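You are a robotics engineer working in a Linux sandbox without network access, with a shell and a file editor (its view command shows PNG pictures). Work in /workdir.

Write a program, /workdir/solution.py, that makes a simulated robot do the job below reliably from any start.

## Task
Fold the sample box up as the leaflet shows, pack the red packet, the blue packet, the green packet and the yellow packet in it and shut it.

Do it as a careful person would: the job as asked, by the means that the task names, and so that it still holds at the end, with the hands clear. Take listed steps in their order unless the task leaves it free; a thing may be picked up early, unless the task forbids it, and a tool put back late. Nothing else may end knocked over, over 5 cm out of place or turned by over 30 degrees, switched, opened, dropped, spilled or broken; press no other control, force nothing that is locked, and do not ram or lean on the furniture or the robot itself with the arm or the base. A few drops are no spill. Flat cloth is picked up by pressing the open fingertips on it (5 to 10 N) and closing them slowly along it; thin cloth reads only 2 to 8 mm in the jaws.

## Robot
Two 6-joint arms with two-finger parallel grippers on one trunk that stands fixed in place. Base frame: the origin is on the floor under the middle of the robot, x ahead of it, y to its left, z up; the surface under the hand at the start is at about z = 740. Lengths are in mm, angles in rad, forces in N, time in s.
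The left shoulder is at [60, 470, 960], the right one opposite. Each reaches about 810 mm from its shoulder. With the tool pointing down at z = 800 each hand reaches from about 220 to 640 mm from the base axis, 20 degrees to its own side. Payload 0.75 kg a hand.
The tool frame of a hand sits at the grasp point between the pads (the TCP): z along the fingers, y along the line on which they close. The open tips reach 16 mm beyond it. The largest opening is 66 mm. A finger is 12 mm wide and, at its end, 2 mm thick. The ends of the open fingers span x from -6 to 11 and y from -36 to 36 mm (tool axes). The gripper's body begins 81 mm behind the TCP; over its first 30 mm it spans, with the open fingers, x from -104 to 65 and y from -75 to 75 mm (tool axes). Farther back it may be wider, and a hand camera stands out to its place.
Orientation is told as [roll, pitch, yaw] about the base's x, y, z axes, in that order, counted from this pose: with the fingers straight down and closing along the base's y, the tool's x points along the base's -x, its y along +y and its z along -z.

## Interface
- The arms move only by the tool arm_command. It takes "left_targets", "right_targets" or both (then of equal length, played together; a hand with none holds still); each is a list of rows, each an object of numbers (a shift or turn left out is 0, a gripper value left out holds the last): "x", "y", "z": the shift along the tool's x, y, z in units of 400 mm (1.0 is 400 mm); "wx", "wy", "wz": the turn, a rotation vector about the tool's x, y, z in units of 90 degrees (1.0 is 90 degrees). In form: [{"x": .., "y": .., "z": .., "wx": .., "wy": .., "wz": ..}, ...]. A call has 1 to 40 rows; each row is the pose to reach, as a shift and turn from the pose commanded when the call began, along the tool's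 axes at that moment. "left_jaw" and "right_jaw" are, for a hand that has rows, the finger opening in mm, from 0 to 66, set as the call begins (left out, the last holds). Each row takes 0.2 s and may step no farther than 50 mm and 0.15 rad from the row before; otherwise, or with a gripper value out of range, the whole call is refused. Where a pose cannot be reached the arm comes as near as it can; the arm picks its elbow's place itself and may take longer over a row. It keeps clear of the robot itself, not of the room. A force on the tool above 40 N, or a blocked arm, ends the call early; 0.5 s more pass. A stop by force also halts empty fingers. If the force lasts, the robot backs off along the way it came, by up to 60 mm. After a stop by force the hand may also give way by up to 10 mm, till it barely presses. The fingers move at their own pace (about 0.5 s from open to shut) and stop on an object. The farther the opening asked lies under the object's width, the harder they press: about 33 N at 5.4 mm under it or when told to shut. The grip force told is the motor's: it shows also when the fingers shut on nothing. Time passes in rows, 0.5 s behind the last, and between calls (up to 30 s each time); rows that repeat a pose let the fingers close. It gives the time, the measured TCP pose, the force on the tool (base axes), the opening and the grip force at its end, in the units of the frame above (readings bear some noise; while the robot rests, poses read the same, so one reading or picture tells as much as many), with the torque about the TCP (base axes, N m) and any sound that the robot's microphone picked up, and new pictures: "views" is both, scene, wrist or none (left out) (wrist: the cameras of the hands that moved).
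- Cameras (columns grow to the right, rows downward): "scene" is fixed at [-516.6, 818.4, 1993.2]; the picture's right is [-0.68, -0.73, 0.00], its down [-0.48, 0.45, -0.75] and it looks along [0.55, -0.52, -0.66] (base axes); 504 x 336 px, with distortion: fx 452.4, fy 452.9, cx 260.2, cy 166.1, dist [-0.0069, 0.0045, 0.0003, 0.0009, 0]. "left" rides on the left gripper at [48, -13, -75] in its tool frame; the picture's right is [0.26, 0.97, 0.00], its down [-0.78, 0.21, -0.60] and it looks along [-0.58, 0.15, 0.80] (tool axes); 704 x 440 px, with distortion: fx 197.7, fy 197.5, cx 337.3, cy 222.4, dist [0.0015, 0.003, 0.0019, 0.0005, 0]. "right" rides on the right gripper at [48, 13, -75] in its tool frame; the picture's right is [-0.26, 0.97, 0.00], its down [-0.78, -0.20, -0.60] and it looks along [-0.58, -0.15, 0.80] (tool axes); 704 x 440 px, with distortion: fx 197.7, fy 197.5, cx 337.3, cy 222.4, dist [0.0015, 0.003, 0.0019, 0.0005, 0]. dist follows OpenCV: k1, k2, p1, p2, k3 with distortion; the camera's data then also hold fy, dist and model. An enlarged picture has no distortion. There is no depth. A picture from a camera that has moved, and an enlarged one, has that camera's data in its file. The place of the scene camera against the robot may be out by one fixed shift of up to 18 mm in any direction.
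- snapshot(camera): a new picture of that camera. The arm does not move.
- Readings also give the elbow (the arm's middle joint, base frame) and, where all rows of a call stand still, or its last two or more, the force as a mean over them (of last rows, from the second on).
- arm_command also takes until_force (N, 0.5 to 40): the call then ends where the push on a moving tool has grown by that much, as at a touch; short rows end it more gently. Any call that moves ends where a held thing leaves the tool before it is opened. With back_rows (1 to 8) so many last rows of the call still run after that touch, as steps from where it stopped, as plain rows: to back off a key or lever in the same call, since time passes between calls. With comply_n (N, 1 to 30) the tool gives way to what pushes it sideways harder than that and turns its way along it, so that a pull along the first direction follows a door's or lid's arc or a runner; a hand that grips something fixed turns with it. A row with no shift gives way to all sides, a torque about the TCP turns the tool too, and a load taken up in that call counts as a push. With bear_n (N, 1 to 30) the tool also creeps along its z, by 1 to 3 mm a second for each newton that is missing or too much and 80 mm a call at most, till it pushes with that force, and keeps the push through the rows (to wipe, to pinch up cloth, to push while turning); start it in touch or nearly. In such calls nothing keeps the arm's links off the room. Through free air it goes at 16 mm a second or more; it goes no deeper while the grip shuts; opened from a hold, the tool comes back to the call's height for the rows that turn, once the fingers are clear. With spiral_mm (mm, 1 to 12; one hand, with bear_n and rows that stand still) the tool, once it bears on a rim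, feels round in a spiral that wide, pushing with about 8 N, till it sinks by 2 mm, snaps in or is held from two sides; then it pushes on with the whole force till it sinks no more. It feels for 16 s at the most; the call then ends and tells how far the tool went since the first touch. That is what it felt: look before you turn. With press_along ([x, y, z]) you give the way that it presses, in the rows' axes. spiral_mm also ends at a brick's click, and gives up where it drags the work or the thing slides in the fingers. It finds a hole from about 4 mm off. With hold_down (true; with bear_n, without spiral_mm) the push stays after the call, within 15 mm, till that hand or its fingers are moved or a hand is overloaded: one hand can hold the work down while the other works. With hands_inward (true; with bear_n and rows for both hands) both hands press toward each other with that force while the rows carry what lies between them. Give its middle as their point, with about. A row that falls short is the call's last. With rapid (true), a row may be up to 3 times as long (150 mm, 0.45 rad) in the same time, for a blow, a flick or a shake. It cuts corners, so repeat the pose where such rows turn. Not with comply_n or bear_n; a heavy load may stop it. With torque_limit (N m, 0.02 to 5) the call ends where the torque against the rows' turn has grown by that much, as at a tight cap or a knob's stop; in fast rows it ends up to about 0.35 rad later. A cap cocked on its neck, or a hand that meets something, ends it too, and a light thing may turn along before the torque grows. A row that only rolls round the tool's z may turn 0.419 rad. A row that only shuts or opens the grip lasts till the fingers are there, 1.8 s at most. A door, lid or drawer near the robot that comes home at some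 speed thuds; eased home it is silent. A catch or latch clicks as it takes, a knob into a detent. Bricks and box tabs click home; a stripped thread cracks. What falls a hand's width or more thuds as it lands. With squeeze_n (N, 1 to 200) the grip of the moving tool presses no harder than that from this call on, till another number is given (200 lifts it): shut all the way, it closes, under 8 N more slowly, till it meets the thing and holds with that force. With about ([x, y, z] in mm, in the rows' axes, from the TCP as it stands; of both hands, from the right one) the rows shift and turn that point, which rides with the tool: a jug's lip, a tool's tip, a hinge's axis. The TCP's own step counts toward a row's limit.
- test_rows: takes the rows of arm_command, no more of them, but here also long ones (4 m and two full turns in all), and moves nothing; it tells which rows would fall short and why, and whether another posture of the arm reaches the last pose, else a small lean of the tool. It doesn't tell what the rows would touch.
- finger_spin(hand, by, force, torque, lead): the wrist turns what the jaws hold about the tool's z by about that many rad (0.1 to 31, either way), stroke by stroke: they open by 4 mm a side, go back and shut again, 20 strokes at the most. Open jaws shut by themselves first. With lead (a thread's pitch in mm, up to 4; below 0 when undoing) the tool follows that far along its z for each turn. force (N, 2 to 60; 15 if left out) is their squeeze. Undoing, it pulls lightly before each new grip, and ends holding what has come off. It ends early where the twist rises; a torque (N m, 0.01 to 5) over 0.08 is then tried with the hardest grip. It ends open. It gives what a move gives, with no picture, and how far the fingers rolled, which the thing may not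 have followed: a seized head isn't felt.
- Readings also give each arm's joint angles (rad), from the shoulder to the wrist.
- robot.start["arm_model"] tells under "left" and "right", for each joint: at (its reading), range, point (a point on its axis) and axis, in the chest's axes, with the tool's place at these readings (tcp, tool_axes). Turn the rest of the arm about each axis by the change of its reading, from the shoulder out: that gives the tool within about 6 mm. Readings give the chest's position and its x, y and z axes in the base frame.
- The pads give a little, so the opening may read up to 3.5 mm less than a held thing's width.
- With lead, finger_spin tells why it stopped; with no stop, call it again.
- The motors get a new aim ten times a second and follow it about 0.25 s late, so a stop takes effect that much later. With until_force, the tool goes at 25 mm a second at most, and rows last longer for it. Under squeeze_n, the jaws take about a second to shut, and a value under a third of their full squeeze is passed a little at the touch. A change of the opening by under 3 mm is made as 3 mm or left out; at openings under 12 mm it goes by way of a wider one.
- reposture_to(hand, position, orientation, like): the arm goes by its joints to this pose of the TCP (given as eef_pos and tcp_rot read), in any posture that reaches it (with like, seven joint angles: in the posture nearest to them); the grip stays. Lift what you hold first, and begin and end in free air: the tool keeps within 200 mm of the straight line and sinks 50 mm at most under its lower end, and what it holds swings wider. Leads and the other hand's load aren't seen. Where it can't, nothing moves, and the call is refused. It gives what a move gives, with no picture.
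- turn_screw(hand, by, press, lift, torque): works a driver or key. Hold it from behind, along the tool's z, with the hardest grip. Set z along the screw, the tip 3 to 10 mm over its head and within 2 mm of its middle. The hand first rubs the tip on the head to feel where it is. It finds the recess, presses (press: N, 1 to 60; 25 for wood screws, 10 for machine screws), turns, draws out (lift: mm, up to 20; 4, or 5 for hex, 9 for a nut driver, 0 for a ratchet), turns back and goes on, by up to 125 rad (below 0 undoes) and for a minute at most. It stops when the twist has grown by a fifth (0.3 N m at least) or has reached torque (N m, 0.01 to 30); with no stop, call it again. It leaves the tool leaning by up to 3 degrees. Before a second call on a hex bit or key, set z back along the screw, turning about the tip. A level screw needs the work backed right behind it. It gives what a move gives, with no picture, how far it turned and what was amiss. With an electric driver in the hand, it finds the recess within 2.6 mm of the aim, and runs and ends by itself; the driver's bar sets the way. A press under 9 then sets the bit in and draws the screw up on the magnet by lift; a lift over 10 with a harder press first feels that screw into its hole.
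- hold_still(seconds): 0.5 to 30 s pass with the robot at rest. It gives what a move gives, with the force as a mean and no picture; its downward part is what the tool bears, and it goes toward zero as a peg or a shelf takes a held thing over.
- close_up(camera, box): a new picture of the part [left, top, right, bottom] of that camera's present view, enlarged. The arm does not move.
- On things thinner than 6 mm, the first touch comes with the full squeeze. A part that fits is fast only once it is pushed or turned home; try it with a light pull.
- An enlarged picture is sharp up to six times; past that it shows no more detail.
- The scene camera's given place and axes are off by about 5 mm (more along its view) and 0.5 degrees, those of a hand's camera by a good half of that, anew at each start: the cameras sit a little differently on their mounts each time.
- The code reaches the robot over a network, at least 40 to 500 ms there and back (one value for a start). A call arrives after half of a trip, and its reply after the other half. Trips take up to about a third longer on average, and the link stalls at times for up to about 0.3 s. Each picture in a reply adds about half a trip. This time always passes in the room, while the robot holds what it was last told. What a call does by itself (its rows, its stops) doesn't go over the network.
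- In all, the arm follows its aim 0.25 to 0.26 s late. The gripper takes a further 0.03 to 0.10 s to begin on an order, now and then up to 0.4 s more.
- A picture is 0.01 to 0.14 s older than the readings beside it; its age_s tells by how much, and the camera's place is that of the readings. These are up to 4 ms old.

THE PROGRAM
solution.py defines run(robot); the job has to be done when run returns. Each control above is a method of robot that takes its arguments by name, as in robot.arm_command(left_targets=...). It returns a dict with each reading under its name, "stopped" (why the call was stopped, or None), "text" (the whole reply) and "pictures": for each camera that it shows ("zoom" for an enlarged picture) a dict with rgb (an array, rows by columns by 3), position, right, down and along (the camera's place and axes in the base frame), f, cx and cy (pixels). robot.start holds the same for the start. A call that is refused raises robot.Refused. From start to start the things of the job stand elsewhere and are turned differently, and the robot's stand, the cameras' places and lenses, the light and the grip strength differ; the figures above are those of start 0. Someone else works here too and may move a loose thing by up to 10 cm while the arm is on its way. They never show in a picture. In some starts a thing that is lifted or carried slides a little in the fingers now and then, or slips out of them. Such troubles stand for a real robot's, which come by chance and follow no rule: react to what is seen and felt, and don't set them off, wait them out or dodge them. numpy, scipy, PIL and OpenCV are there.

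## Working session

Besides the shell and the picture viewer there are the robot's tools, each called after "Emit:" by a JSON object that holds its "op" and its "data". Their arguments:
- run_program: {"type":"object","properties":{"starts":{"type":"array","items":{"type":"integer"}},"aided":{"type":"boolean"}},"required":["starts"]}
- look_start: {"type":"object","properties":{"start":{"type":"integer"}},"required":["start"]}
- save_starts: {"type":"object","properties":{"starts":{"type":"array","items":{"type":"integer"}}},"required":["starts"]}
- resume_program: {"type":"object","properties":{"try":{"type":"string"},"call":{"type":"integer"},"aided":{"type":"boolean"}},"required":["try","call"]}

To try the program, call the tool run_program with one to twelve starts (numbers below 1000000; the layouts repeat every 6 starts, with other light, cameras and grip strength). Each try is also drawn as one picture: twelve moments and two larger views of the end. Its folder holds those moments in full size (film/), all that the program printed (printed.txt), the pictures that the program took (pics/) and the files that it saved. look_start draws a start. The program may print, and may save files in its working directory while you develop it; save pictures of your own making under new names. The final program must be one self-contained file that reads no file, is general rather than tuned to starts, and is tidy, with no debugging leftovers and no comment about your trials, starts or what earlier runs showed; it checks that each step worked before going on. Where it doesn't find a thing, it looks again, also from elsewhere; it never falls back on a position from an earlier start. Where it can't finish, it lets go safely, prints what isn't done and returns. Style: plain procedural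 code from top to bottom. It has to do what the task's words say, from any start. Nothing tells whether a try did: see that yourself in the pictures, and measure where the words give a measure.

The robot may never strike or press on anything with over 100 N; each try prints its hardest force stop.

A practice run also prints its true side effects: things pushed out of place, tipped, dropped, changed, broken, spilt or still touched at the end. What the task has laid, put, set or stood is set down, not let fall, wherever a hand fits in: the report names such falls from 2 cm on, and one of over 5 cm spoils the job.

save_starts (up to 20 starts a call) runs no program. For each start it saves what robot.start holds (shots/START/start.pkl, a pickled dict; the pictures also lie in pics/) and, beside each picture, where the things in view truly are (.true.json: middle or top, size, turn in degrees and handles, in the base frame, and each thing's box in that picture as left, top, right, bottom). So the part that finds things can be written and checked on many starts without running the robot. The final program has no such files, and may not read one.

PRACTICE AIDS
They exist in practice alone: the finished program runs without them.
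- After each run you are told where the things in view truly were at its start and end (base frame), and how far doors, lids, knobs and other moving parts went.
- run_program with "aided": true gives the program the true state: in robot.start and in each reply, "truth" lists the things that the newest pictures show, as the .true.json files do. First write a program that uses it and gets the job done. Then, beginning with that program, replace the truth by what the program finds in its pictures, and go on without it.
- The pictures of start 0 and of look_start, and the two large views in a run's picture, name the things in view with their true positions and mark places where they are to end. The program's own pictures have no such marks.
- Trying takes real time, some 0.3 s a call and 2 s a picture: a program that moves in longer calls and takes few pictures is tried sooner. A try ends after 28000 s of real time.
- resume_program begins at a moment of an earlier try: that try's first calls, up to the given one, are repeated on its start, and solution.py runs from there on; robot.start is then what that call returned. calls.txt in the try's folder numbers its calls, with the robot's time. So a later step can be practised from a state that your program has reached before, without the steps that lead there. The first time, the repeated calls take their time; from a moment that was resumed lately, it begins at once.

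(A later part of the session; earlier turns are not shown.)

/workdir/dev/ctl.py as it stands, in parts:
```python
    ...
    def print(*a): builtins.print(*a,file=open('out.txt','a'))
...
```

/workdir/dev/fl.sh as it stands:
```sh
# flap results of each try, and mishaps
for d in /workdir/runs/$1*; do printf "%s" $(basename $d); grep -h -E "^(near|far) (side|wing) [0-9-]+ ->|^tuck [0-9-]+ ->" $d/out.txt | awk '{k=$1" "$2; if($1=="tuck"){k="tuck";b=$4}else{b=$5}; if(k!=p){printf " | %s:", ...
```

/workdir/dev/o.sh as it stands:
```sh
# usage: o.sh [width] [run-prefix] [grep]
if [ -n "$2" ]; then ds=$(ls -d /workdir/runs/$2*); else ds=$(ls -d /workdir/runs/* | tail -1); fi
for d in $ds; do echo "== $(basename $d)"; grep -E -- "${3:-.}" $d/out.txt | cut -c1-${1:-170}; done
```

Emit:
{"op": "run_program", "data": {"starts": [60,61,62,63,64,65]}}

```text
start 60: the program ran to its end; ended at 2184 s after 844 calls; force stops 0; side effects: none; picture: runs/103_start60/film.png
truly, at the start (base frame, mm): sample box middle [478.0, 32.0, 741.0], turned -2.0 degrees; red packet middle [391.0, -224.0, 753.0], turned 9.0 degrees; sample box inside top [478.0, 34.0, 743.0], turned -2.0 degrees; blue packet middle [383.0, -301.0, 753.0], turned -2.0 degrees; green packet middle [496.0, -220.0, 753.0], turned 4.0 degrees; yellow packet middle [574.0, -291.0, 753.0], turned -6.0 degrees; sample box left side middle [351.0, 37.0, 741.0], turned to 0.0 degrees (shut 90.0, open 0.0); sample box left back ear middle [356.0, 143.0, 741.0], turned to 0.0 degrees (shut 90.0, open 0.0); sample box left front ear middle [347.0, -70.0, 741.0], turned to -0.0 degrees (shut 90.0, open 0.0); sample box back wall middle [482.0, 139.0, 741.0], turned to -0.0 degrees (shut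 90.0, open 0.0); sample box left lid wing middle [370.0, 248.0, 741.0], turned to 0.0 degrees (shut 90.0, open 0.0); sample box front wall middle [474.0, -75.0, 741.0], turned to -0.0 degrees (shut 90.0, open 0.0); sample box inner wall middle [471.0, -131.0, 741.0], turned to -0.0 degrees (shut 90.0, open 0.0); sample box wall top middle [472.0, -103.0, 741.0], turned to -0.0 degrees (shut 90.0, open 0.0); sample box lid middle [486.0, 240.0, 741.0], turned to 0.0 degrees (shut 90.0, open 0.0); sample box right side middle [604.0, 27.0, 741.0], turned to 0.0 degrees (shut 90.0, open 0.0)
truly, at the end (base frame, mm): sample box wall top middle [433.0, -96.0, 792.0], turned to 86.0 degrees (shut 90.0, open 0.0); sample box front wall middle [434.0, -100.0, 767.0], turned to 89.4 degrees (shut 90.0, open 0.0); sample box inner wall middle [432.0, -93.0, 767.0], turned to 93.2 degrees (shut 90.0, open 0.0); sample box lid middle [412.0, -15.0, 788.0], turned to 92.6 degrees (shut 90.0, open 0.0); sample box left lid wing middle [318.0, -42.0, 769.0], turned to 87.9 degrees (shut 90.0, open 0.0); sample box right side middle [512.0, 5.0, 767.0], turned to 89.5 degrees (shut 90.0, open 0.0); sample box left side middle [315.0, -45.0, 767.0], turned to 89.5 degrees (shut 90.0, open 0.0); sample box back wall middle [393.0, 59.0, 767.0], turned to 89.8 degrees (shut 90.0, open 0.0)
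truly, parts that move: sample box left side turns from 90 (shut) to 0 (open) degrees: 0 at the start, 0 to 136.7 on the way, 89.5 at the end; sample box left back ear turns from 90 (shut) to 0 (open) degrees: 0 at the start, -3.3 to 141.5 on the way, 89.6 at the end; sample box left front ear turns from 90 (shut) to 0 (open) degrees: -0 at the start, -3.2 to 146.9 on the way, 89.6 at the end; sample box back wall turns from 90 (shut) to 0 (open) degrees: -0 at the start, -2 to 90.3 on the way, 89.8 at the end; sample box left lid wing turns from 90 (shut) to 0 (open) degrees: 0 at the start, 0 to 143.2 on the way, 87.9 at the end; sample box front wall turns from 90 (shut) to 0 (open) degrees: -0 at the start, -4.1 to 90.5 on the way, 89.4 at the end; sample box inner wall turns from 90 (shut) to 0 (open) degrees: -0 at the start, -0.2 to 108.9 on the way, 93.2 at the end; sample box wall top turns from 90 (shut) to 0 (open) degrees: -0 at the start, -0.7 to 98.1 on the way, 86 at the end
The box is folded, packed and shut.

start 61: the program ran to its end; ended at 1513 s after 589 calls; force stops 0; side effects: none; picture: runs/103_start61/film.png
truly, at the start (base frame, mm): sample box middle [414.0, 0.0, 741.0], turned 2.0 degrees; red packet middle [400.0, -215.0, 753.0], turned 3.0 degrees; sample box inside top [413.0, 2.0, 743.0], turned 2.0 degrees; blue packet middle [336.0, -303.0, 753.0], turned 5.0 degrees; green packet middle [517.0, -230.0, 753.0], turned -2.0 degrees; yellow packet middle [477.0, -335.0, 753.0], turned 14.0 degrees; sample box left side middle [287.0, -4.0, 741.0], turned to 0.0 degrees (shut 90.0, open 0.0); sample box left back ear middle [283.0, 102.0, 741.0], turned to 0.0 degrees (shut 90.0, open 0.0); sample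 box left front ear middle [291.0, -111.0, 741.0], turned to -0.0 degrees (shut 90.0, open 0.0); sample box back wall middle [410.0, 107.0, 741.0], turned to -0.0 degrees (shut 90.0, open 0.0); sample box front wall middle [417.0, -106.0, 741.0], turned to -0.0 degrees (shut 90.0, open 0.0); sample box left lid wing middle [290.0, 208.0, 741.0], turned to 0.0 degrees (shut 90.0, open 0.0); sample box wall top middle [418.0, -135.0, 741.0], turned to -0.0 degrees (shut 90.0, open 0.0); sample box lid middle [406.0, 209.0, 741.0], turned to 0.0 degrees (shut 90.0, open 0.0); sample box inner wall middle [419.0, -162.0, 741.0], turned to -0.0 degrees (shut 90.0, open 0.0); sample box right side middle [540.0, 5.0, 741.0], turned to 0.0 degrees (shut 90.0, open 0.0)
truly, at the end (base frame, mm): sample box wall top middle [427.0, -98.0, 792.0], turned to 90.2 degrees (shut 90.0, open 0.0); sample box lid flap middle [425.0, -90.0, 774.0], turned to 88.2 degrees (shut 90.0, open 0.0); sample box front wall middle [428.0, -101.0, 767.0], turned to 89.4 degrees (shut 90.0, open 0.0); sample box lid middle [404.0, -15.0, 793.0], turned to 91.3 degrees (shut 90.0, open 0.0); sample box left lid wing middle [311.0, -44.0, 774.0], turned to 87.8 degrees (shut 90.0, open 0.0); sample box left side middle [308.0, -48.0, 767.0], turned to 89.5 degrees (shut 90.0, open 0.0); sample box right side middle [504.0, 5.0, 767.0], turned to 89.5 degrees (shut 90.0, open 0.0); sample box back wall middle [385.0, 58.0, 767.0], turned to 87.3 degrees (shut 90.0, open 0.0); leaflet middle [750.0, 19.0, 873.0], turned -100.0 degrees
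truly, parts that move: sample box left side turns from 90 (shut) to 0 (open) degrees: 0 at the start, 0 to 136 on the way, 89.5 at the end; sample box left back ear turns from 90 (shut) to 0 (open) degrees: 0 at the start, -2.2 to 142.2 on the way, 89.4 at the end; sample box left front ear turns from 90 (shut) to 0 (open) degrees: -0 at the start, -2.1 to 142.6 on the way, 89.6 at the end; sample box back wall turns from 90 (shut) to 0 (open) degrees: -0 at the start, -1.6 to 90.4 on the way, 87.3 at the end; sample box front wall turns from 90 (shut) to 0 (open) degrees: -0 at the start, -4.5 to 90.5 on the way, 89.4 at the end; sample box left lid wing turns from 90 (shut) to 0 (open) degrees: 0 at the start, 0 to 143.4 on the way, 87.8 at the end; sample box wall top turns from 90 (shut) to 0 (open) degrees: -0 at the start, -0.7 to 98.4 on the way, 90.2 at the end; sample box lid turns from 90 (shut) to 0 (open) degrees: 0 at the start, -0.7 to 92.5 on the way, 91.3 at the end
stand_up: the left hand cannot reach there
The box is folded, packed and shut.

start 62: the program ran to its end; ended at 1490 s after 618 calls; force stops 0; side effects: none; picture: runs/103_start62/film.png
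truly, at the start (base frame, mm): sample box middle [459.0, 32.0, 741.0], turned 0.0 degrees; red packet middle [394.0, -263.0, 753.0], turned 4.0 degrees; sample box inside top [459.0, 34.0, 743.0], turned 0.0 degrees; blue packet middle [415.0, -341.0, 753.0], turned -5.0 degrees; green packet middle [582.0, -241.0, 753.0], turned 7.0 degrees; yellow packet middle [524.0, -324.0, 753.0], turned 4.0 degrees; sample box left side middle [333.0, 32.0, 741.0], turned to 0.0 degrees (shut 90.0, open 0.0); sample box left front ear middle [333.0, -76.0, 741.0], turned to -0.0 degrees (shut 90.0, open 0.0); sample box left back ear middle [333.0, 138.0, 741.0], turned to 0.0 degrees (shut 90.0, open 0.0); sample box front wall middle [460.0, -75.0, 741.0], turned to -0.0 degrees (shut 90.0, open 0.0); sample box wall top middle [460.0, -103.0, 741.0], turned to -0.0 degrees (shut 90.0, open 0.0); sample box back wall middle [459.0, 139.0, 741.0], turned to -0.0 degrees (shut 90.0, open 0.0); sample box inner wall middle [460.0, -131.0, 741.0], turned to -0.0 degrees (shut 90.0, open 0.0); sample box left lid wing middle [343.0, 243.0, 741.0], turned to 0.0 degrees (shut 90.0, open 0.0); sample box right side middle [586.0, 32.0, 741.0], turned to 0.0 degrees (shut 90.0, open 0.0); sample box right front ear middle [586.0, -75.0, 741.0], turned to -0.0 degrees (shut 90.0, open 0.0)
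truly, at the end (base frame, mm): sample box middle [407.0, -19.0, 741.0], turned 14.0 degrees; sample box wall top middle [426.0, -95.0, 792.0], turned to 88.3 degrees (shut 90.0, open 0.0); sample box lid flap middle [424.0, -87.0, 775.0], turned to 88.2 degrees (shut 90.0, open 0.0); sample box front wall middle [427.0, -98.0, 767.0], turned to 89.4 degrees (shut 90.0, open 0.0); sample box lid middle [405.0, -12.0, 793.0], turned to 91.2 degrees (shut 90.0, open 0.0); sample box left lid wing middle [311.0, -40.0, 774.0], turned to 87.8 degrees (shut 90.0, open 0.0); sample box left side middle [308.0, -44.0, 767.0], turned to 89.5 degrees (shut 90.0, open 0.0); sample box right side middle [505.0, 7.0, 767.0], turned to 89.5 degrees (shut 90.0, open 0.0); sample box back wall middle [386.0, 61.0, 767.0], turned to 87.3 degrees (shut 90.0, open 0.0); leaflet middle [798.0, -71.0, 873.0], turned -98.0 degrees
truly, parts that move: sample box left side turns from 90 (shut) to 0 (open) degrees: 0 at the start, 0 to 136.6 on the way, 89.5 at the end; sample box left front ear turns from 90 (shut) to 0 (open) degrees: -0 at the start, -3 to 144.4 on the way, 89.6 at the end; sample box left back ear turns from 90 (shut) to 0 (open) degrees: 0 at the start, -3.1 to 140.6 on the way, 89.4 at the end; sample box front wall turns from 90 (shut) to 0 (open) degrees: -0 at the start, -3.6 to 90.5 on the way, 89.4 at the end; sample box wall top turns from 90 (shut) to 0 (open) degrees: -0 at the start, -0.4 to 98.4 on the way, 88.3 at the end; sample box back wall turns from 90 (shut) to 0 (open) degrees: -0 at the start, -1.7 to 90.5 on the way, 87.3 at the end; sample box inner wall turns from 90 (shut) to 0 (open) degrees: -0 at the start, -0 to 109.4 on the way, 90.9 at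 the end; sample box left lid wing turns from 90 (shut) to 0 (open) degrees: 0 at the start, 0 to 144.3 on the way, 87.8 at the end
The box is folded, packed and shut.

start 63: the program ran to its end; ended at 1750 s after 723 calls; force stops 0; side effects: none; picture: runs/103_start63/film.png
truly, at the start (base frame, mm): sample box middle [424.0, -20.0, 741.0], turned -6.0 degrees; red packet middle [395.0, -264.0, 753.0], turned -5.0 degrees; sample box inside top [424.0, -19.0, 743.0], turned -6.0 degrees; blue packet middle [323.0, -343.0, 753.0], turned 10.0 degrees; green packet middle [527.0, -254.0, 753.0], turned 28.0 degrees; yellow packet middle [514.0, -344.0, 753.0], turned 9.0 degrees; sample box left side middle [298.0, -8.0, 741.0], turned to 0.0 degrees (shut 90.0, open 0.0); sample box left front ear middle [288.0, -115.0, 741.0], turned to -0.0 degrees (shut 90.0, open 0.0); sample box left back ear middle [309.0, 98.0, 741.0], turned to 0.0 degrees (shut 90.0, open 0.0); sample box front wall middle [414.0, -127.0, 741.0], turned to -0.0 degrees (shut 90.0, open 0.0); sample box wall top middle [411.0, -155.0, 741.0], turned to -0.0 degrees (shut 90.0, open 0.0); sample box back wall middle [435.0, 86.0, 741.0], turned to -0.0 degrees (shut 90.0, open 0.0); sample box inner wall middle [408.0, -183.0, 741.0], turned to -0.0 degrees (shut 90.0, open 0.0); sample box left lid wing middle [329.0, 202.0, 741.0], turned to 0.0 degrees (shut 90.0, open 0.0); sample box right side middle [550.0, -33.0, 741.0], turned to 0.0 degrees (shut 90.0, open 0.0); sample box lid middle [445.0, 187.0, 741.0], turned to 0.0 degrees (shut 90.0, open 0.0)
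truly, at the end (base frame, mm): sample box wall top middle [422.0, -93.0, 792.0], turned to 86.2 degrees (shut 90.0, open 0.0); sample box lid flap middle [420.0, -85.0, 774.0], turned to 88.2 degrees (shut 90.0, open 0.0); sample box front wall middle [423.0, -96.0, 767.0], turned to 89.4 degrees (shut 90.0, open 0.0); sample box lid middle [401.0, -10.0, 793.0], turned to 91.3 degrees (shut 90.0, open 0.0); sample box right lid wing middle [496.0, 11.0, 774.0], turned to 87.8 degrees (shut 90.0, open 0.0); sample box left side middle [304.0, -43.0, 767.0], turned to 89.5 degrees (shut 90.0, open 0.0); sample box right side middle [501.0, 9.0, 767.0], turned to 89.5 degrees (shut 90.0, open 0.0); sample box back wall middle [382.0, 63.0, 767.0], turned to 87.4 degrees (shut 90.0, open 0.0)
truly, parts that move: sample box left side turns from 90 (shut) to 0 (open) degrees: 0 at the start, 0 to 136.6 on the way, 89.5 at the end; sample box left front ear turns from 90 (shut) to 0 (open) degrees: -0 at the start, -2.9 to 143.7 on the way, 89.6 at the end; sample box left back ear turns from 90 (shut) to 0 (open) degrees: 0 at the start, -3 to 141.2 on the way, 89.4 at the end; sample box front wall turns from 90 (shut) to 0 (open) degrees: -0 at the start, -3.1 to 90.5 on the way, 89.4 at the end; sample box wall top turns from 90 (shut) to 0 (open) degrees: -0 at the start, -0.5 to 98.3 on the way, 86.2 at the end; sample box back wall turns from 90 (shut) to 0 (open) degrees: -0 at the start, -1.8 to 90.5 on the way, 87.4 at the end; sample box inner wall turns from 90 (shut) to 0 (open) degrees: -0 at the start, -0.1 to 109.7 on the way, 93 at the end; sample box left lid wing turns from 90 (shut) to 0 (open) degrees: 0 at the start, 0 to 144.2 on the way, 87.8 at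 the end
The box is folded, packed and shut.

start 64: the program ran to its end; ended at 1788 s after 719 calls; force stops 0; side effects: none; picture: runs/103_start64/film.png
truly, at the start (base frame, mm): sample box middle [369.0, 242.0, 741.0], turned 43.0 degrees; red packet middle [400.0, -16.0, 753.0], turned 22.0 degrees; sample box inside top [368.0, 243.0, 743.0], turned 43.0 degrees; blue packet middle [493.0, -61.0, 753.0], turned 70.0 degrees; green packet middle [516.0, 71.0, 753.0], turned 43.0 degrees; yellow packet middle [564.0, 16.0, 753.0], turned 44.0 degrees; sample box right side middle [462.0, 328.0, 741.0], turned to 0.0 degrees (shut 90.0, open 0.0); sample box back wall middle [297.0, 320.0, 741.0], turned to -0.0 degrees (shut 90.0, open 0.0); sample box right back ear middle [390.0, 406.0, 741.0], turned to 0.0 degrees (shut 90.0, open 0.0); sample box front wall middle [442.0, 164.0, 741.0], turned to -0.0 degrees (shut 90.0, open 0.0); sample box right front ear middle [535.0, 249.0, 741.0], turned to -0.0 degrees (shut 90.0, open 0.0); sample box wall top middle [461.0, 143.0, 741.0], turned to -0.0 degrees (shut 90.0, open 0.0); sample box left side middle [276.0, 156.0, 741.0], turned to 0.0 degrees (shut 90.0, open 0.0); leaflet middle [546.0, 482.0, 873.0], turned -43.0 degrees; sample box inner wall middle [480.0, 123.0, 741.0], turned to -0.0 degrees (shut 90.0, open 0.0); sample box left back ear middle [204.0, 234.0, 741.0], turned to 0.0 degrees (shut 90.0, open 0.0)
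truly, at the end (base frame, mm): sample box wall top middle [428.0, -99.0, 792.0], turned to 85.9 degrees (shut 90.0, open 0.0); sample box lid flap middle [426.0, -91.0, 774.0], turned to 88.2 degrees (shut 90.0, open 0.0); sample box front wall middle [429.0, -102.0, 767.0], turned to 89.4 degrees (shut 90.0, open 0.0); sample box lid middle [405.0, -16.0, 793.0], turned to 91.3 degrees (shut 90.0, open 0.0); sample box left lid wing middle [312.0, -45.0, 774.0], turned to 87.8 degrees (shut 90.0, open 0.0); sample box left side middle [309.0, -49.0, 767.0], turned to 89.5 degrees (shut 90.0, open 0.0); sample box right side middle [505.0, 4.0, 767.0], turned to 89.5 degrees (shut 90.0, open 0.0); leaflet middle [546.0, 482.0, 873.0], turned -43.0 degrees; sample box back wall middle [386.0, 57.0, 767.0], turned to 87.4 degrees (shut 90.0, open 0.0)
truly, parts that move: sample box right side turns from 90 (shut) to 0 (open) degrees: 0 at the start, 0 to 137 on the way, 89.5 at the end; sample box back wall turns from 90 (shut) to 0 (open) degrees: -0 at the start, -1.8 to 90.5 on the way, 87.4 at the end; sample box right back ear turns from 90 (shut) to 0 (open) degrees: 0 at the start, -3.7 to 136.7 on the way, 89.4 at the end; sample box front wall turns from 90 (shut) to 0 (open) degrees: -0 at the start, -3.7 to 90.6 on the way, 89.4 at the end; sample box right front ear turns from 90 (shut) to 0 (open) degrees: -0 at the start, -3.5 to 136.9 on the way, 89.6 at the end; sample box wall top turns from 90 (shut) to 0 (open) degrees: -0 at the start, -0.3 to 98.4 on the way, 85.9 at the end; sample box left side turns from 90 (shut) to 0 (open) degrees: 0 at the start, 0 to 136.5 on the way, 89.5 at the end; sample box inner wall turns from 90 (shut) to 0 (open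) degrees: -0 at the start, -0 to 108 on the way, 93.2 at the end
The box is folded, packed and shut.

start 65: the program ran to its end; ended at 1909 s after 737 calls; force stops 0; side effects: none; picture: runs/103_start65/film.png
truly, at the start (base frame, mm): sample box middle [434.0, 31.0, 741.0], turned 5.0 degrees; red packet middle [390.0, -234.0, 753.0], turned 2.0 degrees; sample box inside top [434.0, 33.0, 743.0], turned 5.0 degrees; blue packet middle [394.0, -327.0, 753.0], turned -23.0 degrees; green packet middle [520.0, -279.0, 753.0], turned 6.0 degrees; yellow packet middle [525.0, -378.0, 753.0], turned 19.0 degrees; sample box left side middle [308.0, 20.0, 741.0], turned to 0.0 degrees (shut 90.0, open 0.0); sample box left back ear middle [298.0, 126.0, 741.0], turned to 0.0 degrees (shut 90.0, open 0.0); sample box left front ear middle [317.0, -87.0, 741.0], turned to -0.0 degrees (shut 90.0, open 0.0); sample box back wall middle [424.0, 138.0, 741.0], turned to -0.0 degrees (shut 90.0, open 0.0); sample box front wall middle [443.0, -75.0, 741.0], turned to -0.0 degrees (shut 90.0, open 0.0); sample box inner wall middle [448.0, -131.0, 741.0], turned to -0.0 degrees (shut 90.0, open 0.0); sample box left lid wing middle [299.0, 232.0, 741.0], turned to 0.0 degrees (shut 90.0, open 0.0); sample box wall top middle [446.0, -103.0, 741.0], turned to -0.0 degrees (shut 90.0, open 0.0); sample box lid middle [415.0, 239.0, 741.0], turned to 0.0 degrees (shut 90.0, open 0.0); sample box right side middle [560.0, 43.0, 741.0], turned to 0.0 degrees (shut 90.0, open 0.0)
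truly, at the end (base frame, mm): sample box inside top [403.0, -15.0, 743.0], turned 15.0 degrees; sample box wall top middle [423.0, -93.0, 792.0], turned to 85.1 degrees (shut 90.0, open 0.0); sample box front wall middle [424.0, -96.0, 767.0], turned to 89.4 degrees (shut 90.0, open 0.0); sample box inner wall middle [422.0, -89.0, 768.0], turned to 94.1 degrees (shut 90.0, open 0.0); sample box lid middle [402.0, -12.0, 788.0], turned to 92.4 degrees (shut 90.0, open 0.0); sample box left side middle [305.0, -43.0, 767.0], turned to 89.5 degrees (shut 90.0, open 0.0); sample box right side middle [502.0, 9.0, 767.0], turned to 89.5 degrees (shut 90.0, open 0.0); sample box back wall middle [383.0, 62.0, 767.0], turned to 90.0 degrees (shut 90.0, open 0.0); leaflet middle [747.0, 8.0, 873.0], turned -90.0 degrees
truly, parts that move: sample box left side turns from 90 (shut) to 0 (open) degrees: 0 at the start, 0 to 137.3 on the way, 89.5 at the end; sample box left back ear turns from 90 (shut) to 0 (open) degrees: 0 at the start, -4.1 to 143.1 on the way, 84.6 at the end; sample box left front ear turns from 90 (shut) to 0 (open) degrees: -0 at the start, -4 to 146.7 on the way, 89.6 at the end; sample box back wall turns from 90 (shut) to 0 (open) degrees: -0 at the start, -1.4 to 90.1 on the way, 90 at the end; sample box front wall turns from 90 (shut) to 0 (open) degrees: -0 at the start, -3.7 to 90.6 on the way, 89.4 at the end; sample box inner wall turns from 90 (shut) to 0 (open) degrees: -0 at the start, -0 to 109.2 on the way, 94.1 at the end; sample box left lid wing turns from 90 (shut) to 0 (open) degrees: 0 at the start, 0 to 141.6 on the way, 87.9 at the end; sample box wall top turns from 90 (shut) to 0 (open) degrees: -0 at the start, -0.3 to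 98.4 on the way, 85.1 at the end
stand_up: the left hand cannot reach there
The box is folded, packed and shut.
```

```bash
cd /workdir && sh dev/fl.sh 103
```

```text
103_start60 | far side: 22 39 83 | near side: 4 32 68 80 | far wing: 7 42 86 | near wing: -1 -1 -2 -1 -2 -1 4 24 65 86 | tuck: -1 -0 4 30 64 86
DONE
103_start61 | far side: 28 72 81 | near side: 30 63 80 | far wing: 45 88 | near wing: 32 70 86 | tuck: 28 58 86
MISHAP stand_up the left hand cannot reach there c429
DONE
103_start62 | far side: 18 37 83 | near side: 14 37 80 | far wing: 11 11 38 88 | near wing: 24 30 68 86 | tuck: 27 56 85
DONE
103_start63 | far side: 20 40 83 | near side: 31 67 81 | far wing: 19 47 88 | near wing: -0 -0 3 27 68 86 | tuck: 3 21 35 85
DONE
103_start64 | far side: 16 43 82 | near side: 31 67 81 | far wing: 43 87 | near wing: 19 42 87 | tuck: 4 29 63 84
DONE
103_start65 | far side: 21 39 83 | near side: 8 35 81 | far wing: -2 -1 7 40 87 | near wing: -1 0 24 62 85 | tuck: 2 3 27 57 87
MISHAP stand_up the left hand cannot reach there c575
DONE
```

```bash
cd /workdir; ls runs/103_start65/film; sh dev/o.sh 200 103_start61 | grep -B14 -A6 MISHAP; sh dev/o.sh 200 103_start65 | grep -B14 -A6 MISHAP
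```

```text
00_0s.png
01_62s.png
02_112s.png
03_183s.png
04_301s.png
05_421s.png
06_662s.png
07_871s.png
08_1075s.png
09_1327s.png
10_1554s.png
11_1909s.png
  top  l: e -1,-1,-6 F -4,4,23 w48/6 t1031
STOP stopped in row 4 (left hand): the held thing left the tool; the commanded pose is now the measured one []
look 477,-5,16 0.0 front=89 top=82 inner=98 tuck=28 ns=90 nfe=90 nbe=80 nw=86 fs=89 ffe=90 fbe=83 fw=88 c408
tuck 0 -> 28
  choose overbend ('left', -60, 0, 1, 44) 7.2
  around  l: e 2,-1,1 F -3,2,1 w32/0 t1066
  grip  l: e 2,-1,1 F -1,4,4 w13/11 t1068
  held 92  l: e 2,-4,1 F -2,3,2 w7/10 t1076
STOP stopped in row 3 (left hand): the held thing left the tool; the commanded pose is now the measured one []
look 472,3,15 0.0 front=88 top=82 inner=98 tuck=58 ns=90 nfe=90 nbe=80 nw=86 fs=89 ffe=90 fbe=83 fw=87 c424
tuck 28 -> 58
  choose overbend ('left', -60, -12, -1, 0) 1.8
  around  l: e 1,-1,-1 F -2,2,2 w32/0 t1110
  grip  l: e 3,-2,-1 F 0,2,1 w2/18 t1112
MISHAP stand_up the left hand cannot reach there c429
  mishap  l: e 0,0,0 F 0,2,1 w2/18 r: e -1,-1,18 F -0,0,0 w6/0 t1112
look 473,1,15 0.0 front=88 top=82 inner=98 tuck=57 ns=89 nfe=90 nbe=80 nw=86 fs=89 ffe=90 fbe=83 fw=87 c435
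  choose overbend ('left', 60, 12, 1, 0) 1.8
  around  l: e 1,0,1 F -3,1,2 w32/0 t1140
  grip  l: e 2,0,-0 F -3,3,2 w2/17 t1142
  held 143  l: e 1,-2,0 F -2,3,2 w2/17 t1158
  N17 a14  l: e -6,1,-3 F -4,3,27 w50/16 t1399
  top  l: e -6,2,-5 F -4,5,27 w44/4 t1403
look 478,-6,15 0.0 front=89 top=82 inner=98 tuck=27 ns=90 nfe=90 nbe=80 nw=84 fs=90 ffe=90 fbe=80 fw=86 c554
tuck 3 -> 27
  choose overbend ('left', 60, 0, 1, 44) 7.0
  around  l: e 1,2,-0 F -4,2,1 w32/0 t1435
  grip  l: e 2,1,-0 F -2,2,5 w14/10 t1437
  held 91  l: e -2,-1,1 F -1,1,4 w10/10 t1445
STOP stopped in row 7 (left hand): the held thing left the tool; the commanded pose is now the measured one []
look 471,2,14 0.0 front=89 top=82 inner=98 tuck=57 ns=90 nfe=90 nbe=80 nw=84 fs=90 ffe=90 fbe=80 fw=86 c570
tuck 27 -> 57
  choose overbend ('left', -60, -12, -1, 0) 1.7
  around  l: e 1,-3,0 F -1,1,2 w32/0 t1479
  grip  l: e 2,-3,-0 F -3,2,2 w2/20 t1482
MISHAP stand_up the left hand cannot reach there c575
  mishap  l: e 0,0,0 F -3,2,2 w2/20 r: e 0,-1,19 F -2,-0,-1 w6/0 t1482
look 472,0,14 0.0 front=89 top=82 inner=98 tuck=56 ns=90 nfe=90 nbe=80 nw=84 fs=90 ffe=90 fbe=80 fw=86 c581
  choose overbend ('left', 60, 12, 1, 0) 1.8
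  around  l: e 0,0,1 F -3,2,2 w32/0 t1510
  grip  l: e 1,-1,1 F -2,2,2 w2/20 t1513
  held 143  l: e -0,-2,-0 F -2,4,3 w2/21 t1529
```

View /workdir/runs/103_start65/film.png

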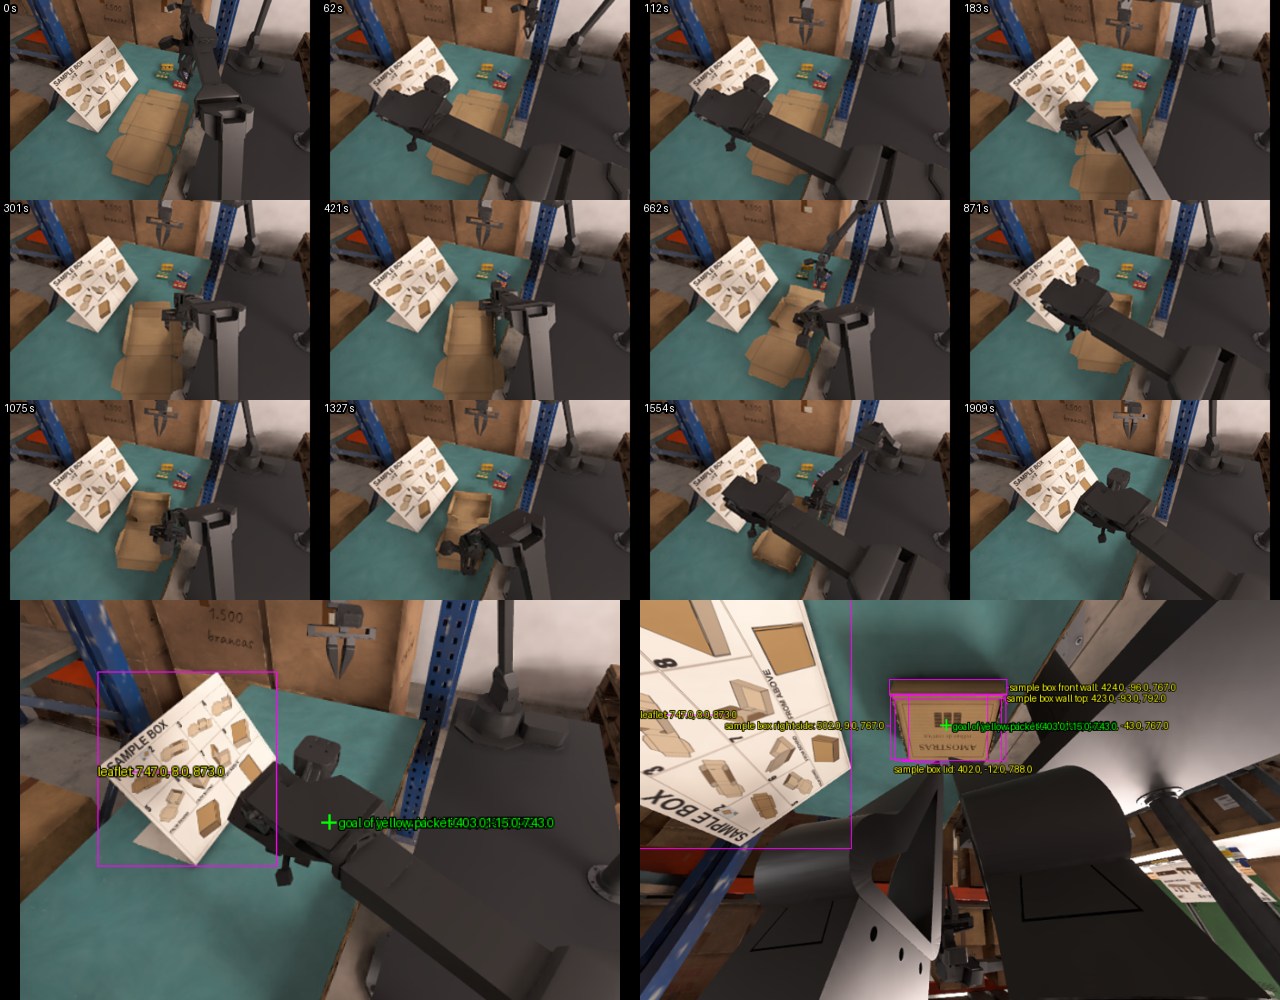

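```bash
cd /workdir && ls runs/103_start65/pics | tail -12; sh dev/o.sh 200 103_start65 | sed -n '/STEP 11/,/STEP 12/p'; sh dev/o.sh 200 103_start65 | sed -n '/STEP 13/,$p'; sh dev/o.sh 200 103_start60 | sed -n '/STEP 13/,$p'; sh dev/o.sh 200 103_start62 | sed -n '/STEP 13/,$p'
```

```text
760_right.json
760_right.png
762_right.json
762_right.png
764_right.json
764_right.png
795_left.json
795_left.png
796_right.json
796_right.png
798_left.json
798_left.png
=== STEP 11 raise the lid
checkpoint 11 call 594 t1543
  choose carry ('right', 0, 0, 1) 0.0
  wall  r: e -1,-0,-2 F -3,-4,2 w2/33 t1550
look 422,20,0 0.0 front=89 top=82 inner=98 tuck=87 ns=90 nfe=90 nbe=80 nw=85 fs=90 ffe=90 fbe=80 fw=86 c604
  choose raise_lid ('near wing', 198, -40, 1, 75) 1.1
  choose hold_floor ((60, -35), 10, 10, 1) 4.0
  hold  r: e -1,1,-2 F -3,-1,23 w0/0 t1574
  wall  l: e 1,-3,-0 F -4,5,6 w2/33 t1588
  raised  l: e -0,2,-3 F -2,5,-6 w2/21 r: e -0,2,-0 F -1,-0,22 w0/0 t1602
look 424,21,0 0.0 front=89 top=82 inner=98 back=27 lid=6 tuck=87 ns=89 nfe=90 nbe=80 nw=84 fs=89 ffe=90 fbe=80 fw=86 c624
=== STEP 12 pack the packets
=== STEP 13 shut the box
checkpoint 13 call 703 t1819
  choose brace_front (0, 1) 0.0
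 nudged  r: e 1,-1,-2 F -6,-3,2 w24/0 t1826
 lowered  r: e -1,0,2 F -3,-3,2 w24/0 t1828
 astride  r: e -5,4,1 F 4,2,2 w12/1 t1829
 horn  r: e -7,4,-1 F 4,-2,12 w13/7 t1831
  choose shut (-35, 0, 1) 0.7
 143  l: e -4,-1,2 F -1,5,2 w0/2 r: e -8,6,-3 F 3,-0,10 w14/9 t1845
 149  l: e -4,-1,2 F -2,5,1 w0/2 r: e -8,6,-3 F 3,-2,11 w14/9 t1846
 155  l: e -4,-1,4 F -2,7,4 w0/1 r: e -8,6,-3 F 1,-2,12 w14/9 t1848
 160  l: e -4,-1,4 F -2,7,4 w0/1 r: e -8,6,-3 F 1,-2,12 w14/9 t1849
 164  l: e -4,-1,1 F -0,6,4 w0/1 r: e -8,6,-3 F 1,-1,12 w14/9 t1850
 166  l: e -4,-1,0 F -2,6,4 w0/2 r: e -8,6,-3 F 2,-2,11 w14/8 t1852
 168  l: e -4,-0,-2 F -1,5,3 w0/1 r: e -8,6,-3 F 2,-1,11 w14/8 t1853
 170  l: e -4,0,-3 F -2,4,3 w0/1 r: e -8,6,-3 F 2,-1,12 w14/9 t1854
 horn out  l: e -5,-0,-3 F -2,5,2 w0/1 r: e -2,2,0 F 4,1,-3 w18/0 t1857
 home 4  l: e -4,0,-0 F -2,4,2 w0/1 t1859
 home 8  l: e -4,0,-5 F -1,1,4 w0/0 t1860
 home 11  l: e -4,1,-7 F 0,-0,4 w0/0 t1862
 ease 6  l: e -3,4,-7 F -2,6,2 w0/1 t1876
 ease 10  l: e -2,1,-2 F -2,6,2 w0/1 t1877
 ease 14  l: e -1,-1,4 F -2,6,2 w0/1 t1878
 ease 22  l: e 0,-1,4 F -2,6,0 w0/1 t1881
look 401,-14,15 0.0 front=89 top=82 inner=98 back=90 lid=87 tuck=87 ns=89 nfe=90 nbe=80 nw=84 fs=90 ffe=90 fbe=80 fw=86 c734
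low 401,-14,15 0.0 front=89 top=82 inner=98 back=88 lid=92 tuck=87 ns=89 nfe=90 nbe=80 nw=84 fs=90 ffe=90 fbe=80 fw=86 c736
DONE
=== STEP 13 shut the box
checkpoint 13 call 812 t2094
  choose brace_front (0, 1) 0.0
 nudged  r: e 0,-2,-1 F -5,-2,1 w24/0 t2103
 lowered  r: e 1,-1,-0 F -3,-1,2 w24/0 t2104
 astride  r: e -1,3,1 F -1,0,3 w13/3 t2106
 horn  r: e -2,4,-2 F 2,-2,12 w14/10 t2108
  choose shut (-35, 0, 1) 1.1
 143  l: e -1,-1,1 F -2,5,2 w0/4 r: e -3,5,-2 F 5,1,11 w14/10 t2122
 149  l: e -1,-1,0 F -2,6,2 w0/4 r: e -3,5,-2 F 3,-1,13 w14/10 t2124
 155  l: e -1,-1,1 F -3,6,4 w0/4 r: e -3,5,-2 F 3,-1,13 w14/10 t2125
 160  l: e -0,-1,0 F -2,6,5 w0/4 r: e -3,5,-2 F 3,-1,14 w14/10 t2126
 164  l: e -0,-1,-1 F -2,5,5 w0/4 r: e -3,5,-2 F 2,-1,13 w14/10 t2128
 166  l: e -0,-1,-2 F -2,6,6 w0/4 r: e -3,5,-3 F 3,-1,12 w14/10 t2129
 168  l: e -1,0,-3 F -2,4,3 w0/4 r: e -3,5,-3 F 2,-1,14 w14/10 t2131
 horn out  l: e -1,0,-4 F -2,5,3 w0/4 r: e 1,1,1 F 6,2,-2 w19/0 t2133
 home 4  l: e -1,1,-2 F -3,6,4 w0/3 t2135
 home 8  l: e -0,1,-7 F -1,4,3 w0/4 t2136
 ease 6  l: e 2,4,-7 F -2,6,3 w0/4 t2151
 ease 10  l: e 3,2,-3 F -2,6,1 w0/4 t2152
 ease 14  l: e 4,-1,3 F -2,6,2 w0/4 t2154
 ease 22  l: e 3,-0,2 F -1,5,2 w0/4 t2156
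look 408,-17,15 0.0 front=89 top=82 inner=98 back=89 lid=92 tuck=86 ns=89 nfe=90 nbe=81 nw=85 fs=89 ffe=90 fbe=81 fw=86 c841
low 408,-17,15 0.0 front=89 top=82 inner=98 back=88 lid=92 tuck=86 ns=89 nfe=90 nbe=81 nw=85 fs=89 ffe=90 fbe=81 fw=86 c843
DONE
=== STEP 13 shut the box
checkpoint 13 call 586 t1405
  choose brace_front (0, 1) 0.0
 nudged  r: e 1,-1,-0 F -5,-3,1 w24/0 t1415
 lowered  r: e 2,1,2 F -3,-1,2 w24/0 t1416
 astride  r: e -0,4,1 F 1,2,3 w12/1 t1417
 horn  r: e -2,5,-3 F 2,-2,12 w14/10 t1419
  choose shut (-35, 0, 1) 0.6
 143  l: e -4,-0,1 F -2,6,2 w0/1 r: e -3,5,-3 F 3,-2,13 w14/10 t1433
 149  l: e -3,-1,1 F -1,4,2 w0/1 r: e -3,5,-3 F 3,-3,13 w14/10 t1434
 155  l: e -3,-0,1 F -3,7,4 w0/2 r: e -3,5,-3 F 3,-1,13 w14/10 t1435
 160  l: e -3,-0,0 F -3,8,4 w0/2 r: e -3,5,-3 F 2,-2,13 w14/10 t1436
 164  l: e -3,-0,-1 F -2,6,4 w0/2 r: e -3,5,-3 F 3,-2,14 w14/10 t1438
 166  l: e -3,0,-1 F -2,6,6 w0/2 r: e -3,5,-3 F 3,-1,13 w14/10 t1439
 168  l: e -3,1,-3 F -1,7,3 w0/2 r: e -3,5,-4 F 2,-2,13 w14/10 t1440
 horn out  l: e -4,1,-4 F -2,6,3 w0/2 r: e 1,2,0 F 5,2,-3 w19/0 t1442
 home 4  l: e -4,2,-2 F -3,7,4 w0/2 t1444
 home 8  l: e -4,2,-6 F -1,3,4 w0/2 t1445
 ease 6  l: e -2,5,-6 F -3,8,2 w0/2 t1459
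 ease 10  l: e -1,3,-4 F -2,5,2 w0/2 t1460
 ease 14  l: e 1,1,2 F -3,7,2 w0/2 t1461
 ease 22  l: e -1,1,2 F -3,7,1 w0/2 t1464
look 406,-14,15 0.05 front=89 top=82 inner=98 back=86 lid=90 tuck=85 ns=89 nfe=90 nbe=81 nw=86 fs=90 ffe=90 fbe=82 fw=88 c615
low 406,-14,15 0.0 front=89 top=82 inner=98 back=88 lid=92 tuck=85 ns=89 nfe=90 nbe=81 nw=86 fs=90 ffe=90 fbe=82 fw=88 c617
DONE
```

```bash
cd /workdir && python3 - <<'E'
from PIL import Image
import glob
ims=[]
for s in (60,62,65):
    f=sorted(glob.glob(f'runs/103_start{s}/pics/*_left.png'))[-1]
    im=Image.open(f).convert('RGB'); print(f,im.size)
    ims.append(im.crop((230,140,450,300)).resize((660,480),Image.LANCZOS))
m=Image.new('RGB',(1320,960))
for i,im in enumerate(ims): m.paste(im,((i%2)*660,(i//2)*480))
m.save('dev/m.png')
E
```

```text
runs/103_start60/pics/908_left.png (704, 440)
runs/103_start62/pics/675_left.png (704, 440)
runs/103_start65/pics/798_left.png (704, 440)
```

View /workdir/dev/m.png

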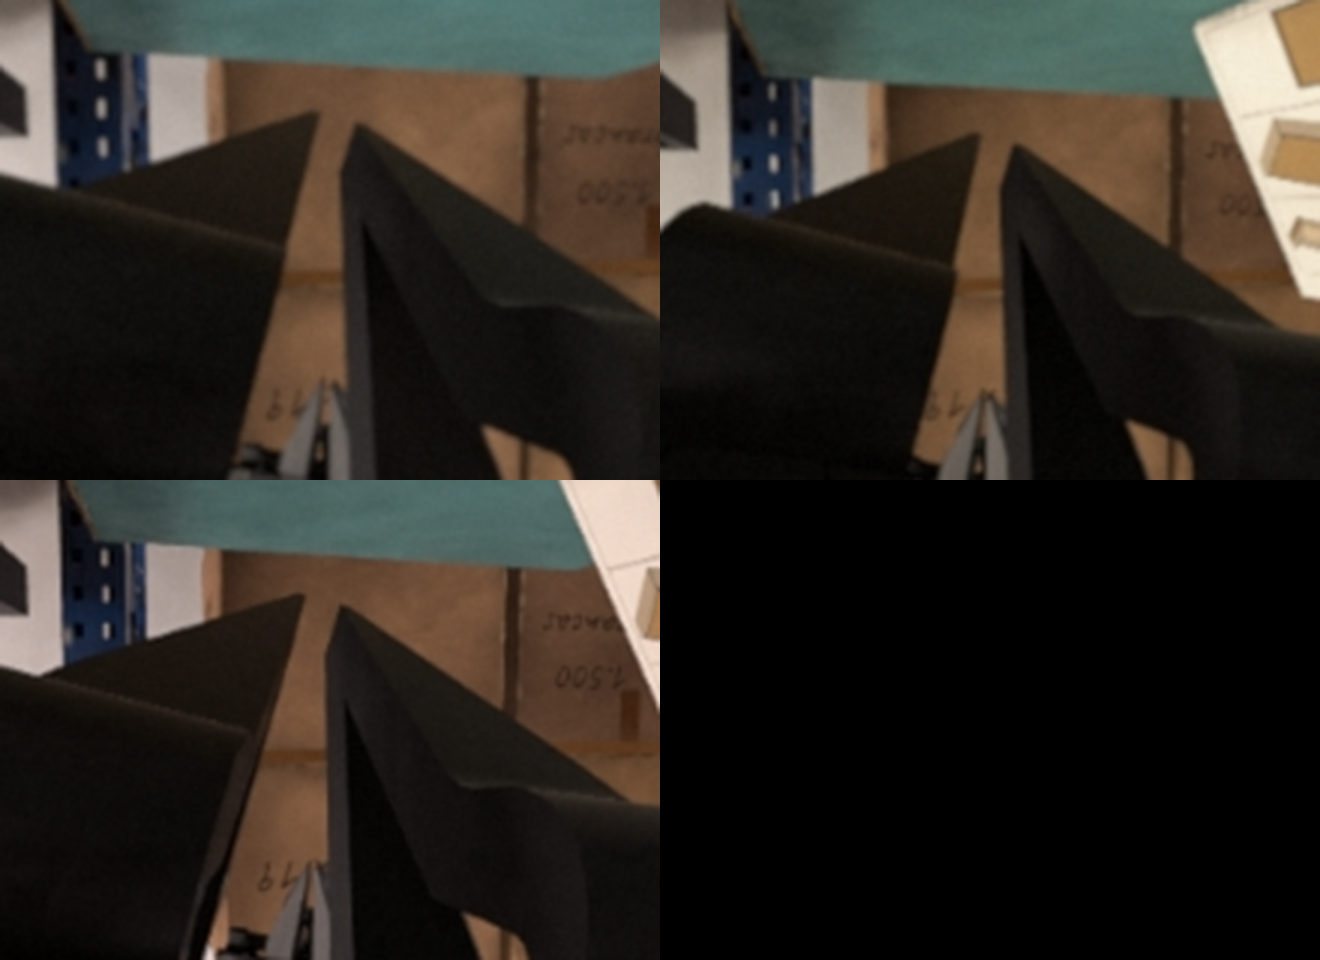

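```bash
cd /workdir && python3 - <<'E'
from PIL import Image
import glob
ims=[]
for s in (60,62,65):
    f=sorted(glob.glob(f'runs/103_start{s}/pics/*_left.png'))[-1]
    im=Image.open(f).convert('RGB')
    ims.append(im.crop((220,0,460,150)).resize((660,412),Image.LANCZOS))
m=Image.new('RGB',(1320,824))
for i,im in enumerate(ims): m.paste(im,((i%2)*660,(i//2)*412))
m.paste(Image.open(f).convert('RGB').resize((660,412)),(660,412))
m.save('dev/m.png')
E
```

```text
(no output)
```

View /workdir/dev/m.png

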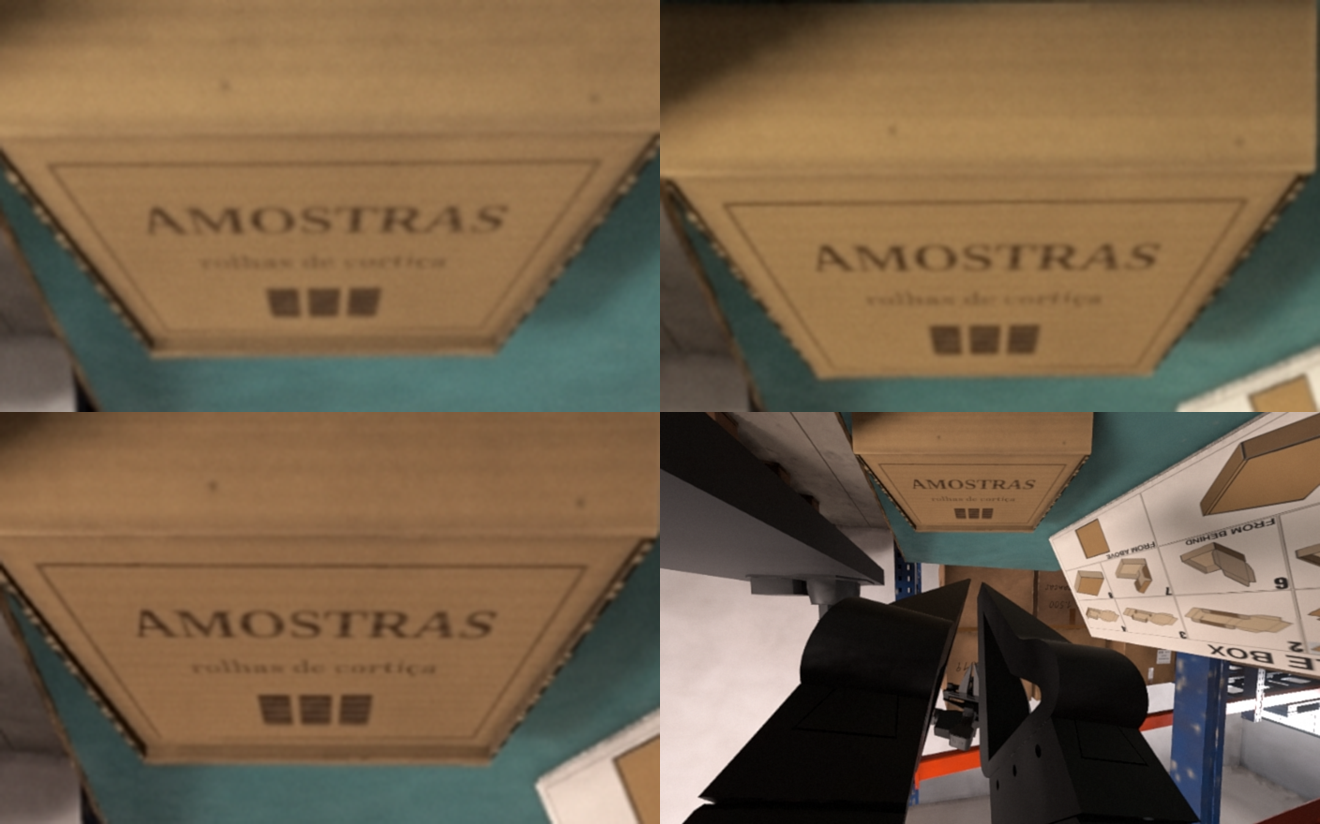

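```bash
cd /workdir && python3 - <<'E'
from PIL import Image, ImageOps
import glob
m=Image.new('RGB',(1300,800))
for i,s in enumerate((65,60)):
    f=sorted(glob.glob(f'runs/103_start{s}/pics/*_left.png'))[-1]
    im=Image.open(f).convert('RGB').crop((190,0,480,80)).resize((1300,360),Image.LANCZOS)
    m.paste(ImageOps.autocontrast(im),(0,i*400))
m.save('dev/m.png')
E
grep -h "back ear" runs/*/report* 2>/dev/null | head -3; ls runs/103_start65 | grep -v "^k\|^ck"
```

```text
calls.txt
film
film.png
out.txt
pics
printed.txt
solution.py
```

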